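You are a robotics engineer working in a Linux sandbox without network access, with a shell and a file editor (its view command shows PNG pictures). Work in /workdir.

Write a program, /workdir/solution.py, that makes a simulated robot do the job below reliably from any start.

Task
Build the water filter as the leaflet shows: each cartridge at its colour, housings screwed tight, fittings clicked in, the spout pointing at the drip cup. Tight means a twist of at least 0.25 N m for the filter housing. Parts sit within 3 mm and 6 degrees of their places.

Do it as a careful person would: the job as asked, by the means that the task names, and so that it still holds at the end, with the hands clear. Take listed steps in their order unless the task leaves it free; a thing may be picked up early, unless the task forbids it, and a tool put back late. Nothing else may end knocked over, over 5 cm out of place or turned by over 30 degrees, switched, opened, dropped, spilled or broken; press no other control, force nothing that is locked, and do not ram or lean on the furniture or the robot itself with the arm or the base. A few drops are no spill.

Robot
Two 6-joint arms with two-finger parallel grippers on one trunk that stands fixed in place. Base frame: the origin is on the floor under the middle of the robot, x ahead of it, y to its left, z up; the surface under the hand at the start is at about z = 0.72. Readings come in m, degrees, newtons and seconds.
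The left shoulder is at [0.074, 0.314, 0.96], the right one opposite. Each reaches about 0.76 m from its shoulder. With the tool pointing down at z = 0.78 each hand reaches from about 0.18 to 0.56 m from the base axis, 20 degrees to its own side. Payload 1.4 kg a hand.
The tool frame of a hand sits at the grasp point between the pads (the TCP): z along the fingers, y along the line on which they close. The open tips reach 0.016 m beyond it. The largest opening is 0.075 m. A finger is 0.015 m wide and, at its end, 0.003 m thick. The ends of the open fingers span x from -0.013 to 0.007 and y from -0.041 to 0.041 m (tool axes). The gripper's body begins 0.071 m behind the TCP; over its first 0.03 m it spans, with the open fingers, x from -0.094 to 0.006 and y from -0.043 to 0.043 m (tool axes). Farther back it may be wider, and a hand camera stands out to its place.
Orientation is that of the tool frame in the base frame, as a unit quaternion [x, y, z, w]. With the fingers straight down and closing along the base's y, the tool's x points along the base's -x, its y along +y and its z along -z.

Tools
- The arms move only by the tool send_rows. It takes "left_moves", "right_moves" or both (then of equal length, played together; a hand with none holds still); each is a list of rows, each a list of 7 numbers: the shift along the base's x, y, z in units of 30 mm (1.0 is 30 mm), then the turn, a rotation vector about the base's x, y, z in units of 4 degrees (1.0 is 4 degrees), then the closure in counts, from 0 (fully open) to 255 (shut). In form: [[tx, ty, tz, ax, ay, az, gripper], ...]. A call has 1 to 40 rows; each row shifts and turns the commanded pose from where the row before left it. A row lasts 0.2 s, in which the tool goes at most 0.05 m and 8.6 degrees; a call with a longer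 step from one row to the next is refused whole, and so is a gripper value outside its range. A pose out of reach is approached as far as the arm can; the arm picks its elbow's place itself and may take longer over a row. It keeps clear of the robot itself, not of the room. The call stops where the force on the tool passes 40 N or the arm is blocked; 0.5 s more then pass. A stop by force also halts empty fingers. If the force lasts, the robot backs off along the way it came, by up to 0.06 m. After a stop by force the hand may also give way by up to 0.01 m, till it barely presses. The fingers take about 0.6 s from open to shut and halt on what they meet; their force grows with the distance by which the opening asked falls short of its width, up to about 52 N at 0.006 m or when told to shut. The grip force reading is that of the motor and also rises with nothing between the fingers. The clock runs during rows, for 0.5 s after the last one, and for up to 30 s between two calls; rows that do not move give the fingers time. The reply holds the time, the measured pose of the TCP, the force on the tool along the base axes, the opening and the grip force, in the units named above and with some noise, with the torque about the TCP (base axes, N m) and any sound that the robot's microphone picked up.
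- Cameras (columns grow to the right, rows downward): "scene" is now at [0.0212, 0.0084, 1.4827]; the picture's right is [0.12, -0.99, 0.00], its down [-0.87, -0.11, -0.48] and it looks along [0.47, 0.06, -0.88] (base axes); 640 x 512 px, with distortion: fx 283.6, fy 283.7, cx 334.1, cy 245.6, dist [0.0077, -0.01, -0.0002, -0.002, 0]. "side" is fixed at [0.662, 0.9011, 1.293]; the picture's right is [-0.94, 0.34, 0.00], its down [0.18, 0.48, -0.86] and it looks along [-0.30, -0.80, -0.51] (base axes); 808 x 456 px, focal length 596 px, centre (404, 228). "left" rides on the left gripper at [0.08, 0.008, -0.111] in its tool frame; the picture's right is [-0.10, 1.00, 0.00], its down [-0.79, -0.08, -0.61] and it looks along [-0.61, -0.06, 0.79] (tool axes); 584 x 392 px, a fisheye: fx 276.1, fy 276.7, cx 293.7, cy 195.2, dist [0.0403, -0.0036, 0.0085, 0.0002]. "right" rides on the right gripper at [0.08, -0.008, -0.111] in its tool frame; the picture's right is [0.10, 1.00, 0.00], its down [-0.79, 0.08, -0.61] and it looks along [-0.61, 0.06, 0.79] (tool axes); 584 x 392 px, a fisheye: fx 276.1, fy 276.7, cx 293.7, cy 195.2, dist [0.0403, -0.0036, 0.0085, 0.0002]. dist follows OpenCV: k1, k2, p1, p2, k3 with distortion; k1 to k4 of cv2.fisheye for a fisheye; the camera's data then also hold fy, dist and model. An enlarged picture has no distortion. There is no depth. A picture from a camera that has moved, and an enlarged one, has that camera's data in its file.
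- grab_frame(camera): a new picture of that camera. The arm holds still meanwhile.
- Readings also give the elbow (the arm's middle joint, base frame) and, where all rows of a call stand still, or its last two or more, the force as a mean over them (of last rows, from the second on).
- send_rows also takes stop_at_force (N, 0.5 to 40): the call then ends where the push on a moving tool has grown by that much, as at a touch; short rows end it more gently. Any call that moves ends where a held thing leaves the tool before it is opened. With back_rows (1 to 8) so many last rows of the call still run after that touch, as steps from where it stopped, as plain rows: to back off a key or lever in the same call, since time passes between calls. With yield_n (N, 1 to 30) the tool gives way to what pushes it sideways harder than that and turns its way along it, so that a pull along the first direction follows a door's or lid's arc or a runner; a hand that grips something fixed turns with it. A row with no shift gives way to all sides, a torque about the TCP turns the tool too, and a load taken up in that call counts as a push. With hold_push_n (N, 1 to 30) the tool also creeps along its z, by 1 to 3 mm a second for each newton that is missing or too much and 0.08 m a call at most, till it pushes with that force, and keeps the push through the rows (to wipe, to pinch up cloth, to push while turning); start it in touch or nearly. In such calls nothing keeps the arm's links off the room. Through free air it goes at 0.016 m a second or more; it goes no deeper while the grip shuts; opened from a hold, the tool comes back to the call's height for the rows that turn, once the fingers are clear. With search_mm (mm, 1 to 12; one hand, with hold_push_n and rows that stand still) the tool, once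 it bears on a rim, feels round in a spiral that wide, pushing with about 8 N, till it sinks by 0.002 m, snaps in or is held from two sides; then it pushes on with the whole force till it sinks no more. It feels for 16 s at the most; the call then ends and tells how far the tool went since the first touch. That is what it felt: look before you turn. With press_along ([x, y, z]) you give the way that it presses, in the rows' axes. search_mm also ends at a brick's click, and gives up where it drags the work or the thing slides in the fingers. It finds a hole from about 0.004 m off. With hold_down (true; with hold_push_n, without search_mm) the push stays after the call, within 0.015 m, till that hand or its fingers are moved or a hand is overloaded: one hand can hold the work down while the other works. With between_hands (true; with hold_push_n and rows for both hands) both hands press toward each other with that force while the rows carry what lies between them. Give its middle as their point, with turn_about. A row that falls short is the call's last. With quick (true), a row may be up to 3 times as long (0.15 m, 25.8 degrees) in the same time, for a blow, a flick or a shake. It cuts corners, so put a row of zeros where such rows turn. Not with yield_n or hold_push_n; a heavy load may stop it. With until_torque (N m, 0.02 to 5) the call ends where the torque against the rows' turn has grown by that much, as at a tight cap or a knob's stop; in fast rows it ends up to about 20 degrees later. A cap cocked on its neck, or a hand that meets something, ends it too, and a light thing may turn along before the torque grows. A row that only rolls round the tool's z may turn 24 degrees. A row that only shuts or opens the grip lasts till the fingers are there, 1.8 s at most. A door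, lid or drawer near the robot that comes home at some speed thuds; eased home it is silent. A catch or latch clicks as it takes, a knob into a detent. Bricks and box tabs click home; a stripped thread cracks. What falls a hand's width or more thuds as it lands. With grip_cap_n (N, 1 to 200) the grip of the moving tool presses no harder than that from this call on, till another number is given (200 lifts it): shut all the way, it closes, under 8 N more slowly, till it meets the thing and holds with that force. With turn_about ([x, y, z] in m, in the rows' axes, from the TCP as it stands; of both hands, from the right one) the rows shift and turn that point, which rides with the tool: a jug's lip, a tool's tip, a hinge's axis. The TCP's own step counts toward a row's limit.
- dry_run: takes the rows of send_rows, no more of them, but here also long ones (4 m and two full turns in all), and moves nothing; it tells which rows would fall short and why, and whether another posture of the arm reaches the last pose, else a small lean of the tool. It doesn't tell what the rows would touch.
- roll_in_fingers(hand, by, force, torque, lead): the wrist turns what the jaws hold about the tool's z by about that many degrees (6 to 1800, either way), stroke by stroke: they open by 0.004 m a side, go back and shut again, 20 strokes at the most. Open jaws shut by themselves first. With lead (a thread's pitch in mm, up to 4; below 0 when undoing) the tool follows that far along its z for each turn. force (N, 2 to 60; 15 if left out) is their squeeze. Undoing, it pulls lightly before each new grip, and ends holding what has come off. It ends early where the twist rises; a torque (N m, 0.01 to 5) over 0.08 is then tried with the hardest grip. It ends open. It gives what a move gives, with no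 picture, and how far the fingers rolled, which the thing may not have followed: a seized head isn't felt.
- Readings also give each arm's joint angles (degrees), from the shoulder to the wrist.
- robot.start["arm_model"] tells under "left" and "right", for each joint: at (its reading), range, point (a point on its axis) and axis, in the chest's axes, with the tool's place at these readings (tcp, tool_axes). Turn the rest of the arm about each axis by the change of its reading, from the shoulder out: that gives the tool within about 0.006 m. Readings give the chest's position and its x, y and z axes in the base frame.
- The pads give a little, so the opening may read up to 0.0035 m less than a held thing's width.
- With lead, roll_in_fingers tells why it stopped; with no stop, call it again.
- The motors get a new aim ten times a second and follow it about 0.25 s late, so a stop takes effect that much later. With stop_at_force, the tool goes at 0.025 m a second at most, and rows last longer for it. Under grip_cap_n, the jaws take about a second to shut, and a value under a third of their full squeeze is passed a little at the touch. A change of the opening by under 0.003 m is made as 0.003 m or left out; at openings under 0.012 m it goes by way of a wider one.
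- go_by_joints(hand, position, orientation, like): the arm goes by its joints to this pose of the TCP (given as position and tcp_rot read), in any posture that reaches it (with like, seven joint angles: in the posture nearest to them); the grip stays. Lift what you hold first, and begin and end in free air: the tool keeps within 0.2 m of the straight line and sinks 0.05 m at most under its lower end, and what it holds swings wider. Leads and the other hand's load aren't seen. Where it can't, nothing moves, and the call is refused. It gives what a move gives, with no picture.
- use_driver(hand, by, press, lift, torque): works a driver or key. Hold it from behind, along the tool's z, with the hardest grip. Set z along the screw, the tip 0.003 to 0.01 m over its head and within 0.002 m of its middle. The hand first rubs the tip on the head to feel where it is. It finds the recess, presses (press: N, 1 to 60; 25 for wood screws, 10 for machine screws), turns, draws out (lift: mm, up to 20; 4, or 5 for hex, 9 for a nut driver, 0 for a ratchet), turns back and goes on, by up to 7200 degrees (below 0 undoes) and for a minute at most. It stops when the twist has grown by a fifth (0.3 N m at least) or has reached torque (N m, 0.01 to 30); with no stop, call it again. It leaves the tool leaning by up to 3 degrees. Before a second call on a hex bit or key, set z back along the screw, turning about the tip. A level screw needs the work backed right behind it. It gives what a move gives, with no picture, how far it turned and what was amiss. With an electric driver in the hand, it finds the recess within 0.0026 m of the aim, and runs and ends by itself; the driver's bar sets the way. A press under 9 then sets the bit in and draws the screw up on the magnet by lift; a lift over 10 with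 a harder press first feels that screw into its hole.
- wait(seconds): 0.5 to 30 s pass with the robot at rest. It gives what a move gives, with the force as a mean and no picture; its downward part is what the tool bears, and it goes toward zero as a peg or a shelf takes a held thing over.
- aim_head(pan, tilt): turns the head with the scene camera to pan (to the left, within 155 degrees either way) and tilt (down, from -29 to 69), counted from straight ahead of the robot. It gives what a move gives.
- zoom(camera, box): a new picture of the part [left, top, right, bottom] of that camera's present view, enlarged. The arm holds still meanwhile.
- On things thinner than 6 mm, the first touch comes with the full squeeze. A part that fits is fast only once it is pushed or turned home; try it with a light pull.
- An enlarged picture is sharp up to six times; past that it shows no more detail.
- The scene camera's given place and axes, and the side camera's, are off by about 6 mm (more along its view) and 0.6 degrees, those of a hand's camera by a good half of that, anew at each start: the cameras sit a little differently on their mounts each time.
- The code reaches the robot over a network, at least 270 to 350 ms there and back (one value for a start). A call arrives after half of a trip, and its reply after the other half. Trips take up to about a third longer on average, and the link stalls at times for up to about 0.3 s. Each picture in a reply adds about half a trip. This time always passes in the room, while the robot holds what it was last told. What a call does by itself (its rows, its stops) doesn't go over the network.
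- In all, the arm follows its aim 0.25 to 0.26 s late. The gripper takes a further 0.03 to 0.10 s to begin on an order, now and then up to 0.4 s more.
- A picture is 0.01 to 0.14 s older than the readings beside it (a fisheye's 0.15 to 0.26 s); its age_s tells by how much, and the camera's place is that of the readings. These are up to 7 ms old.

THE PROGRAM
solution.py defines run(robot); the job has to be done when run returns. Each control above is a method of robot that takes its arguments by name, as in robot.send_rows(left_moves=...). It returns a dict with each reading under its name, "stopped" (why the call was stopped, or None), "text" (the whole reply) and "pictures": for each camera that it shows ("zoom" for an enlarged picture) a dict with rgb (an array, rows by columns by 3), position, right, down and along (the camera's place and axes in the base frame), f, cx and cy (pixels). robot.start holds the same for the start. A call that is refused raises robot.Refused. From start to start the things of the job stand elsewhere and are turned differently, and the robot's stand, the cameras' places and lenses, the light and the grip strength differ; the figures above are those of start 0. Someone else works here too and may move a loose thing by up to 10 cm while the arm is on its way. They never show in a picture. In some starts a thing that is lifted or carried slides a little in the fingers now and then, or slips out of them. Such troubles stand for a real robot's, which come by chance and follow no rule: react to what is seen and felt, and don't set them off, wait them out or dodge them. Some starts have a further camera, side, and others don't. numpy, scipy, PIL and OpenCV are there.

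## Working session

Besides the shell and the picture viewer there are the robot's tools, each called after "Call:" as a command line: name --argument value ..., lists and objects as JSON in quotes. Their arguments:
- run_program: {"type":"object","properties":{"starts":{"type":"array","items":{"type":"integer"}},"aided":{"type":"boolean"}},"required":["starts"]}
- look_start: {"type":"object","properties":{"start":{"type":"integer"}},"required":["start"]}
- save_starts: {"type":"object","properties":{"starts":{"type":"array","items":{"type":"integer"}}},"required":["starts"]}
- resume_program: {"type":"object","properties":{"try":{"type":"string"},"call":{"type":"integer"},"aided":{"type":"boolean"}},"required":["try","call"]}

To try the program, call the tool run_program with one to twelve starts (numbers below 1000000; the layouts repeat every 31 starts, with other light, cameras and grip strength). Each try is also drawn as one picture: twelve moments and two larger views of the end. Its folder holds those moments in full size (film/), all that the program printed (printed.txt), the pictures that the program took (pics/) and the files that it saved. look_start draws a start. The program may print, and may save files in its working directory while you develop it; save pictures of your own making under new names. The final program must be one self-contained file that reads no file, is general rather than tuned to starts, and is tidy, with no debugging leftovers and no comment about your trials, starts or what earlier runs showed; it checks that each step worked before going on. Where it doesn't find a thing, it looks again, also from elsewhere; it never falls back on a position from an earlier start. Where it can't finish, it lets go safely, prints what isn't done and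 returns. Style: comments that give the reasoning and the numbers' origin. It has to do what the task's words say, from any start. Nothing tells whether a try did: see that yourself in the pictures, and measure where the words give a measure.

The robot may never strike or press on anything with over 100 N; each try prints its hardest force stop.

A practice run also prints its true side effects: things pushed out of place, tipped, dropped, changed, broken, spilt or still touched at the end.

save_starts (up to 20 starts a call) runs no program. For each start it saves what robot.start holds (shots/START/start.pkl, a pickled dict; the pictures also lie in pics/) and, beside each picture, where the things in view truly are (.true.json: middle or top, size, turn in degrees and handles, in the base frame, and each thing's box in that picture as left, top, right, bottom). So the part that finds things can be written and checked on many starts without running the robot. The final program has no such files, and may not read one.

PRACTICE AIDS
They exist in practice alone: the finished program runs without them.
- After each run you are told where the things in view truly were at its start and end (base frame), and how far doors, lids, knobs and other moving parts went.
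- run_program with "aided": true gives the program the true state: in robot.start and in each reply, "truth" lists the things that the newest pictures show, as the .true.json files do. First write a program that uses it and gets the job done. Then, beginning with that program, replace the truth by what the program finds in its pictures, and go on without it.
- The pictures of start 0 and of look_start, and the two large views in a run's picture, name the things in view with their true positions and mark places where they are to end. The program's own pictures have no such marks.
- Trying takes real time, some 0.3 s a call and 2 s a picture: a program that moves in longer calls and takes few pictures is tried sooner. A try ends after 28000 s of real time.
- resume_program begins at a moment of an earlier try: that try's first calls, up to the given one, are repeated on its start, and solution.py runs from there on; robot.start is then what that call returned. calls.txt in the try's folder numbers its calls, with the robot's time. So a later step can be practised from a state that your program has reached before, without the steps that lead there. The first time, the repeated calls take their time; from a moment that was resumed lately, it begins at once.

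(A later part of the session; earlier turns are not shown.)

View /workdir/runs/047_start102/film.png

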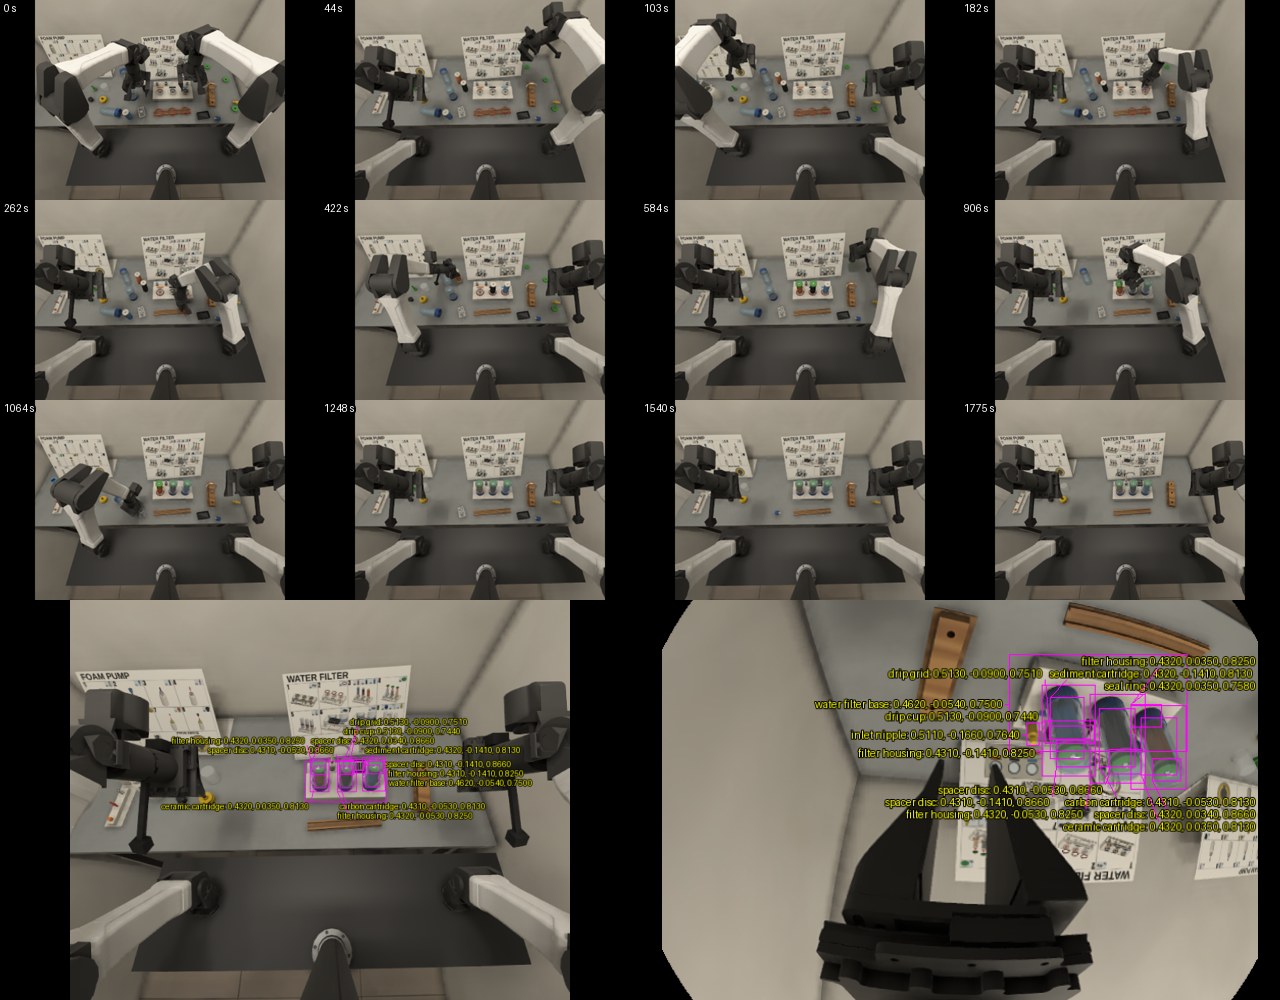

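```bash
cd /workdir && cat dev/build.py; python3 dev/build.py && awk 'length>120{print FILENAME":"FNR": "length}' solution.py; wc -l solution.py; head -30 solution.py; sed -n 1,66p src/d_shapes.py; sed -n 82,119p src/d_shapes.py; sed -n 160,223p src/d_shapes.py; sed -n 266,309p src/d_shapes.py
```

```text
"""build.py [experiment.py|-] : concatenates src/*.py into solution.py; with an argument adds dev hooks, else strips notes"""
import sys,glob,re,ast
parts=[]
for f in sorted(glob.glob('/workdir/src/*.py')):
    t=re.sub(r'^from [a-z]_\w+ import \*\n','',open(f).read(),flags=re.M).strip('\n')
    parts.append(t)
text='\n\n\n'.join(parts)+'\n'
if len(sys.argv)>1:
    text+='\n\n'+open('/workdir/dev/hooks.py').read()
    if sys.argv[1]!='-': text+='\n\n'+open(sys.argv[1]).read()
else:
    drop=set()
    for n in ast.walk(ast.parse(text)):
        if isinstance(n,ast.Expr) and isinstance(n.value,ast.Call) and getattr(n.value.func,'id','')=='note':
            drop|=set(range(n.lineno-1,n.end_lineno))
    text='\n'.join(l for i,l in enumerate(text.split('\n')) if i not in drop)
compile(text,'solution.py','exec')
open('/workdir/solution.py','w').write(text)
solution.py:792: 123
solution.py:1407: 121
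solution.py:1652: 121
solution.py:2077: 124
solution.py:2139: 122
solution.py:2384: 125
solution.py:2451: 121
2636 solution.py
from contextlib import suppress
from copy import copy

import cv2
import numpy as np
from scipy.spatial.transform import Rotation

MM = 0.001
DEG = np.pi / 180
X, Y, Z = np.eye(3)
inv = np.linalg.inv


def rot(vector):
    """Rotation matrix of a rotation vector."""
    return cv2.Rodrigues(np.asarray(vector, float))[0]


def rotvec(R):
    return Rotation.from_matrix(R).as_rotvec()


def pose(R=None, p=(0, 0, 0)):
    T = np.eye(4)
    if R is not None:
        T[:3, :3] = R
    T[:3, 3] = p
    return T


from b_kin import *
from c_fit import *

# ----------------------------------------------------------------------------------------------
# The things of the job. Sizes (mm) are those at which the edges meet close pictures of them.
# ----------------------------------------------------------------------------------------------
TABLE = 0.72
COLLAR_X, COLLAR_Y, DECK, COLLAR_TOP, POST_TOP = (-88, 0, 88), 30, 35.3, 52.9, 59.9
SOCKET_Y, SHELF, FRAME_X, FRAME_Y, FRAME_TOP = -49.9, 13.5, -37, -50.55, 18.6
SOCKETS = {"nipple": (-112, 32.05, 5.25), "spout": (45, 44.05, 6.25), "knob": (112, 32.05, 5.25)}  # x, top, bore
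STEM, SPOUT_STEM, CAP_TOP, PIN_TOP, BLOCK_TOP, RACK_TOP = 14, 18.2, 105, 115, 23.1, 12


def base_shape():
    s = Shape(3, 20)
    for x, mix, colour in zip(COLLAR_X, (BLUE, DARK, ORANGE), (NAVY, BLACK, CLAY)):
        s.patch(x - 24, x + 24, -16.4, -3.3, DECK + 0.7, mix)
        s.paint(np.array([[x + u, v, DECK] for u in range(-18, 19, 4) for v in (-13, -10, -7)]), Z, colour)
        s.top_rim(20.95, COLLAR_TOP, -1, BRIGHT, BRIGHT, (x, COLLAR_Y))
        s.top_rim(3.64, POST_TOP, 1, NONE, BRIGHT, (x, COLLAR_Y))
        s.drum(24.1, DECK, COLLAR_TOP, bore=20.8, at=(x, COLLAR_Y))
        s.drum(5, DECK, POST_TOP - 1, at=(x, COLLAR_Y))
    for x, top, bore in SOCKETS.values():
        s.top_rim(bore, top - 1, -1, BRIGHT, BRIGHT, (x, SOCKET_Y))
        s.top_rim(10.9, top, 1, ANY, BRIGHT, (x, SOCKET_Y))
        s.flank((x, SOCKET_Y, SHELF + 3), (x, SOCKET_Y, top), 10.9, 10.9, DARK)
        s.drum(10.9, SHELF, top - 1, at=(x, SOCKET_Y))
    s.spacing = 6
    s.line((-135, 79.6, 34), (135, 79.6, 34), Z, Y, BRIGHT)
    s.line((-135, -79.7, 12.9), (135, -79.7, 12.9), Z, -Y, BRIGHT)
    middle = np.array([FRAME_X, FRAME_Y, FRAME_TOP])
    for k in (1, -1):
        s.line((k * 139.5, -15, 34), (k * 139.5, 75, 34), Z, k * X, BRIGHT)
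        s.line((k * 139.5, -75, 12.9), (k * 139.5, -25, 12.9), Z, k * X, BRIGHT)
        s.line(middle + (k * 40.1, -22, 0), middle + (k * 40.1, 22, 0), Z, -k * X, BRIGHT, BRIGHT, k * X)
        s.line(middle + (-36, k * 25.7, 0), middle + (36, k * 25.7, 0), Z, -k * Y, BRIGHT, BRIGHT, k * Y)
    s.paint(np.array([[x, y, z] for x in range(-130, 131, 20) for y, z in ((70, DECK), (-65, SHELF))]), Z, WHITE)
    s.box((-139, -20, 0), (139, 79, DECK))
    s.box((-139, -79, 0), (139, 0, SHELF - 1))
    return s.close()


def ring_shape():
    s = Shape(2.5, 8)
    s.lathe(RED, (24.4, 3.15), (24.4, .85), (25.25, 0), (27.7, 0), (28.55, .85), (28.55, 3.15), (27.7, 4),
            (25.25, 4), (24.4, 3.15), (24.4, .85))
    s.drum(28.5, 0, 4, RUBBER, bore=24.4)
    return s.close()


def cartridge_shape(mix, colour):
    s = Shape(2.5)
    s.flank((0, 0, 7), (0, 0, 98), 18.2, 18.2, mix)
    s.band(18.2, 7, mix, 1)
    s.band(18.8, 97.9, mix, -1)
    s.top_rim(18.85, CAP_TOP, 1, ANY, ANY)
    s.rim(18.8, 0, (0, -1), (1, 0), ANY, NONE, (-1, 1))
    s.flank((0, 0, CAP_TOP + 1), (0, 0, PIN_TOP - 2), 4.85, 4.85, ANY)
    s.top_rim(3.7, PIN_TOP, 1, NONE, BRIGHT)
    s.drum(18, 0, 7)
    s.drum(18, 7, 98, colour)
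    s.drum(18.7, 98, CAP_TOP, WHITE)
    s.drum(4.3, CAP_TOP, PIN_TOP)
    return s.close()


    s.drum(22, 116, 129, GLASS)
    s.pitch, s.clarity = 7, 0.8
    s.drum(28.6, 0, 21.8, NAVY, bore=24.8)
    return s.close()


def cup_shape():
    s = Shape(2.5, stretch=(35.1, 20.6))
    s.lathe(DARK, (-5, 0), (1.2, 0), (2.55, .36), (3.55, 1.35), (3.9, 2.7), (3.9, 18.7), (3.35, 20), (2.05, 20.55),
            (-5, 20.55))
    for k in (1, -1):
        s.line((-33, k * 21.75, 20.05), (33, k * 21.75, 20.05), Z, -k * Y, BRIGHT, BRIGHT, k * Y)
        s.line((k * 36.6, -19, 20.05), (k * 36.6, 19, 20.05), Z, -k * X, BRIGHT, BRIGHT, k * X)
        s.box((-37, k * 23 - 1.4, 1), (37, k * 23 + 1.4, 19.5), BLACK)
        s.box((k * 37.6 - 1.4, -22.5, 1), (k * 37.6 + 1.4, 22.5, 19.5), BLACK)
    s.twins = [pose(None, way * k * MM) for way in (X, Y) for k in (4, -4)]
    return s.close()


def grid_shape():
    s = Shape(3.1)
    bars = np.linspace(-33.05, 33.05, 8)
    for k in (1, -1):
        s.line((-35, k * 20.4, 12), (35, k * 20.4, 12), Z, k * Y, BRIGHT, BRIGHT, -k * Y)
        s.line((-35, k * 20.4, 0), (35, k * 20.4, 0), -Z, k * Y, ANY)
        s.line((k * 2.95, -8, 25.9), (k * 2.95, 8, 25.9), Z, k * X, ANY, BRIGHT, -k * X)
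        s.line((-2, k * 8.9, 25.9), (2, k * 8.9, 25.9), Z, k * Y, ANY, BRIGHT, -k * Y)
        for x in bars:
            s.line((x + k * 1.94, -16, 11.85), (x + k * 1.94, 16, 11.85), Z, k * X, BRIGHT, BRIGHT, -k * X)
        for x in bars[:-1]:
            s.line((x + 3, k * 16.7, 12), (x + 6.4, k * 16.7, 12), Z, -k * Y, BRIGHT, BRIGHT, k * Y)
        s.box((-35, k * 18.4 - 2, 0), (35, k * 18.4 + 2, 12), METAL)
    s.box((-35, -17, 9), (35, 17, 11.8), BARS)
    s.box((-2.95, -8.9, 12), (2.95, 8.9, 25.9))
    s.twins = [pose(None, X * k * (bars[1] - bars[0]) * MM) for k in (1, -1)]
    return s.close()


    s.clarity = 0.85
    return s.close()


def block_shape():
    s = Shape(4)
    for k in (1, -1):
        s.line((-98.4, k * 20, BLOCK_TOP), (98.4, k * 20, BLOCK_TOP), Z, k * Y, ANY, BRIGHT, -k * Y)
        s.line((k * 98.4, -20, BLOCK_TOP), (k * 98.4, 20, BLOCK_TOP), Z, k * X, ORANGE, BRIGHT, -k * X)
        s.top_rim(5.55, BLOCK_TOP, -1, BRIGHT, BRIGHT, (k * 75.3, 0))
    s.outline_box(100.2, 30, 0, 2.8, ORANGE)
    s.box((-98.4, -20, 0), (98.4, 20, BLOCK_TOP), CLAY)
    s.box((-100.2, -30, 0), (100.2, 30, 2.8))
    s.twins = [pose(None, X * k * MM) for k in (-20, -10, 10, 20)]
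    return s.close()


def rack_shape():
    s = Shape(6)
    s.outline_box(124, 17.5, 0, 4, ORANGE)
    s.box((-124, -17.5, 0), (124, 17.5, 4), CLAY)
    for k in (1, -1):
        s.patch(-124, 124, 12 * k - 3, 12 * k + 3, 12, BRIGHT)
        s.box((-124, 12 * k - 3, 4), (124, 12 * k + 3, 12))
    return s.close()


def leaflet_shape():
    """The board stands along z and faces -x; its stand is behind it."""
    s = Shape(8, 40)
    for p, q, out in (((-211, 1), (211, 1), -Z), ((-211, 302), (211, 302), Z),
                      ((-211, 1), (-211, 302), -Y), ((211, 1), (211, 302), Y)):
        s.line((0, *p), (0, *q), -X, -X, NONE, BRIGHT, -out)
    s.paint(np.array([[0, y, z] for y in range(-200, 201, 40) for z in (5, 105, 295)]), -X, WHITE)
    s.box((0, -211, 0), (60, 211, 302))
    return s.close()


def table_shape():
    """Its origin is the front corner by the side wall; the gaps at the walls look dark."""
    s = Shape(8)
    for p, q, inner in (((0, 0), (580, 0), Y), ((0, 0), (0, 1000), X), ((580, 0), (580, 1000), -X)):
        s.line((*p, 0), (*q, 0), Z, Z, NONE, BRIGHT, inner)
    s.box((0, 0, -30), (580, 2000, 0))
    return s.close()


def finger_shape(opening):
    """Edges of the fingers that their own camera sees, in the tool frame."""
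    s = Shape(1.5)
    h, face = opening / MM / 2 + 0.3, (0.6, 0, -0.8)
    for k in (1, -1):
        for p, q, inner in (((-9.1, 0, 13), (-32.1, 0, -20), k * Y), ((5.6, 3.23, 12), (7.6, 5.52, -10), -k * Y),
                            ((7.6, 9.49, -22), (8.6, 16.78, -42), -k * Y), ((5, 0.8, 16), (5, 2.05, 16), -Z)):
            s.line(*((x, k * (h + y), z) for x, y, z in (p, q)), face, face, NONE, DARK, inner)
    s.box((-30, -1, -60), (-28, 1, -58))
    return s.close()


# Grips are poses of the TCP in the thing's frame. The pads' place that takes the thing lies at the
# very tip for low things and deeper for tall ones, which need a long line of contact.
TIP, PAD = np.array([-1.5, 0, 11]) * MM, np.array([-4, 0, 1]) * MM


class Kind:
    """colour: that by which it is spotted; rests: the ways it can lie on the table; turns: how many
    turns about its z look alike; squeeze and weight in N."""

    def __init__(self, name, shape, colour=None, rests=(), turns=1, grips=(), squeeze=0.0, weight=0.1):
        self.name, self.shape, self.colour, self.rests = name, shape, colour, rests
        self.grips, self.squeeze, self.weight = grips, squeeze, weight
        self.turns = poses(spin(2, np.arange(turns) * 2 * np.pi / turns), np.zeros(3))
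        self.round = turns == ROUND


ROUND = 36
OBSTACLE = Kind("obstacle", None)
TABLE_TOP = Kind("table", table_shape())
LEAFLET = Kind("leaflet", leaflet_shape(), rests=[pose(spin(1, 28 * DEG))])
BASE = Kind("base", base_shape(), NAVY, [standing(0.7)])
BLOCK = Kind("block", block_shape(), CLAY, [standing()], 2)
RACK = Kind("rack", rack_shape(), CLAY, [standing()], 2)
# A ring has to stay round, so it is taken by its wall. A finger that leans much meets the collar's rim
# before the ring is round it.
RING = Kind("seal ring", ring_shape(), RUBBER, [standing()], ROUND,
            low_grips(0, 26.5, 0, 4.1, most=20) + low_grips(0, -26.5, 0, 4.1, most=20), 20)
CARTRIDGES = [Kind(name + " cartridge", cartridge_shape(mix, colour), colour, [standing(), lying(18.7)], ROUND,
                   side_grips((60, 80), 36, PAD, 30), 25, 1.0)
              for name, mix, colour in (("sediment", BLUE, NAVY), ("carbon", DARK, BLACK), ("ceramic", ORANGE, CLAY))]
DISC = Kind("spacer disc", disc_shape(), LEAF, [standing()], ROUND, low_grips(0, 0, 2, 45.5), 20)
HOUSING = Kind("housing", housing_shape(), NAVY, [standing(), lying(28.65)], ROUND,
               side_grips((75, 100), 53.4, PAD, 40) + side_grips((45, 90), 53.4, TIP), 25, 1.0)
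CUP = Kind("drip cup", cup_shape(), BLACK, [standing()], 2,
           low_grips(0, 0, 9, 49) + low_grips(0, 22.9, 8, 3.2, cost=0.3) + low_grips(0, -22.9, 8, 3.2, cost=0.3)
           + low_grips(37.5, 0, 8, 3.2, bearing=90, cost=0.3) + low_grips(-37.5, 0, 8, 3.2, bearing=90, cost=0.3), 12)
GRID = Kind("drip grid", grid_shape(), BARS, [standing()], 2,
            low_grips(0, 0, 15, 5.9, bearing=90) + low_grips(0, 0, 15, 17.8, cost=0.4), 20)
KNOB = Kind("knob", knob_shape(), NAVY, [lying(13.93), pose(spin(1, np.pi), Z * 22.2 * MM)], ROUND,
            side_grips([12], 27.9, TIP, 20) + side_grips([-9], 10, TIP) + end_grips(-STEM, 22.2), 45)
NIPPLE = Kind("inlet nipple", nipple_shape(), BRASS, [lying(10)], ROUND,
              side_grips([15], 20, TIP, 20) + side_grips([-9], 10, TIP) + side_grips([33], 13, TIP)
              + end_grips(-STEM, 38), 45)
# Taken from the side of its outlet, the spout hides its own stem from the camera: a last resort.
SPOUT = Kind("spout", spout_shape(), None, [], 1,
             [Grip((0, 0, z), 9.8, lean, bearing, PAD, cost + abs(np.sin(bearing * DEG)) / 2 + 1.5 * (bearing == 180))
              for z, cost in ((50, 0), (75, 0.1), (92, 0.6)) for lean in range(-20, 71, 10)
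              for bearing in (*range(-120, 121, 30), 180)], 50)
FITTINGS = (KNOB, NIPPLE, SPOUT)
```

```bash
cd /workdir && ls && wc -l src/* solution.py && cat exp.py && awk 'length>120{print FILENAME": "FNR": "length}' src/*.py
```

```text
__pycache__
dev
e
exp.py
exp_ring.py
kin0.py
lay.py
n
pics
runs
shots
solution.py
src
start0
    90 src/a_geom.py
    96 src/b_kin.py
   362 src/c_fit.py
   309 src/d_shapes.py
   338 src/e_arm.py
   214 src/f_world.py
   189 src/g_find.py
   132 src/h_plan.py
   274 src/i_hands.py
   182 src/j_survey.py
   477 src/k_job.py
  2636 solution.py
  5299 total
LIMIT=95
SAVE_VIEWS=True
src/d_shapes.py: 245: 123
src/f_world.py: 212: 121
src/g_find.py: 188: 144
src/h_plan.py: 56: 121
src/i_hands.py: 42: 132
src/j_survey.py: 87: 124
src/j_survey.py: 150: 122
src/k_job.py: 203: 123
src/k_job.py: 217: 125
src/k_job.py: 256: 237
src/k_job.py: 285: 121
```

```bash
cd /workdir && cat dev/build.py && sed -n 1,60p src/a_geom.py
```

```text
"""build.py [experiment.py|-] : concatenates src/*.py into solution.py; with an argument adds dev hooks, else strips notes"""
import sys,glob,re,ast
parts=[]
for f in sorted(glob.glob('/workdir/src/*.py')):
    t=re.sub(r'^from [a-z]_\w+ import \*\n','',open(f).read(),flags=re.M).strip('\n')
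    parts.append(t)
text='\n\n\n'.join(parts)+'\n'
if len(sys.argv)>1:
    text+='\n\n'+open('/workdir/dev/hooks.py').read()
    if sys.argv[1]!='-': text+='\n\n'+open(sys.argv[1]).read()
else:
    drop=set()
    for n in ast.walk(ast.parse(text)):
        if isinstance(n,ast.Expr) and isinstance(n.value,ast.Call) and getattr(n.value.func,'id','')=='note':
            drop|=set(range(n.lineno-1,n.end_lineno))
    text='\n'.join(l for i,l in enumerate(text.split('\n')) if i not in drop)
compile(text,'solution.py','exec')
open('/workdir/solution.py','w').write(text)
from contextlib import suppress
from copy import copy

import cv2
import numpy as np
from scipy.spatial.transform import Rotation

MM = 0.001
DEG = np.pi / 180
X, Y, Z = np.eye(3)
inv = np.linalg.inv


def rot(vector):
    """Rotation matrix of a rotation vector."""
    return cv2.Rodrigues(np.asarray(vector, float))[0]


def rotvec(R):
    return Rotation.from_matrix(R).as_rotvec()


def pose(R=None, p=(0, 0, 0)):
    T = np.eye(4)
    if R is not None:
        T[:3, :3] = R
    T[:3, 3] = p
    return T


def apply(T, points):
    return np.asarray(points, float) @ T[:3, :3].T + T[:3, 3]


def shifted(T, d):
    return pose(T[:3, :3], T[:3, 3] + d)


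def turned(T, vector, about):
    """T turned by a rotation vector about a point."""
    R = rot(vector)
    return pose(R @ T[:3, :3], about + R @ (T[:3, 3] - about))


def nudged(T, d):
    """T shifted by d[:3] and turned about its own origin by d[3:]."""
    return pose(rot(d[3:]) @ T[:3, :3], T[:3, 3] + d[:3])


def difference(A, B):
    """The nudge that takes B to A."""
    return np.r_[A[:3, 3] - B[:3, 3], rotvec(A[:3, :3] @ B[:3, :3].T)]


def norm(v):
    return float(np.linalg.norm(v))


def unit(v):
    v = np.asarray(v, float)
```

```bash
cd /workdir && awk 'length>120{print FILENAME": "FNR": "$0}' src/*.py; grep -n "import" src/*.py | grep -v "from [a-z]_"
```

```text
src/d_shapes.py: 245:             for z in heights for lean in (-130, -110, -90, -70, -50, -20, 0, 20, 30, 40, 50, 55, 60, 70, 80, 90, 110, 130)]
src/f_world.py: 212:             cramp = sum(np.exp(-2 * self.ease(arm, (q + share * (steps - q)), arm.opening)).max(1) for share in (0.5, 1))
src/g_find.py: 188:     note("among", kind.name, score, T[:3, 3], heading(T[:3, 0]) / DEG, [(round(float(s), 2), round(heading(T[:3, 0]) / DEG)) for s, T in finds])
src/h_plan.py: 56:         return self.grip_costs(thing, goal, rise, allowed & np.isfinite(suits), 25 * (thing.kind in FITTINGS))[0] + suits
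src/i_hands.py: 42:             note("noway", joint_room(q) / DEG, self.world.ease(arm, np.array([arm.q, q]), arm.opening).min(1), q / DEG, arm.q / DEG)
src/j_survey.py: 87:         base = calibrate(first, sightings, pose(spin(2, heading(seen[:3, 0])), [*seen[:2, 3], TABLE]) @ BASE.rests[0], True)
src/j_survey.py: 150:             pose(R, [*ring.T[:2, 3], TABLE]) for ring in world.of_kind(RING) for R in spin(2, headings(RACK, np.eye(4)))])
src/k_job.py: 203:         note("seated", thing.kind.name, found.support, found.count, T[:3, 3] / MM, T[:2, 2] / DEG, heading(T[:3, 0]) / DEG)
src/k_job.py: 217:             if T is not None and norm(T[:2, 3]) < 3.5 * MM and T[2, 3] < proud and T[2, 2] > np.cos(5.5 * DEG) and not askew:
src/k_job.py: 256:             note("hook", *[np.array([[*unit(T[:2, :3] @ half[1])], [*unit(T[:2, :3] @ np.cross(Z, half[1]))]]) @ x for x in (before[:2, 3] / MM, T[:2, 3] / MM, T[:2, 2] / DEG)], before[2, 3] / MM, T[2, 3] / MM, apply(T, half)[:, 2] / MM)
src/k_job.py: 285:             aside, turns, leans = (v.ravel() * DEG for v in np.meshgrid(range(-45, 46, 15), range(-90, 91, 45), [0, 10]))
src/a_geom.py:1:from contextlib import suppress
src/a_geom.py:2:from copy import copy
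src/a_geom.py:4:import cv2
src/a_geom.py:5:import numpy as np
src/a_geom.py:6:from scipy.spatial.transform import Rotation
src/f_world.py:2:from scipy.sparse.csgraph import dijkstra
```

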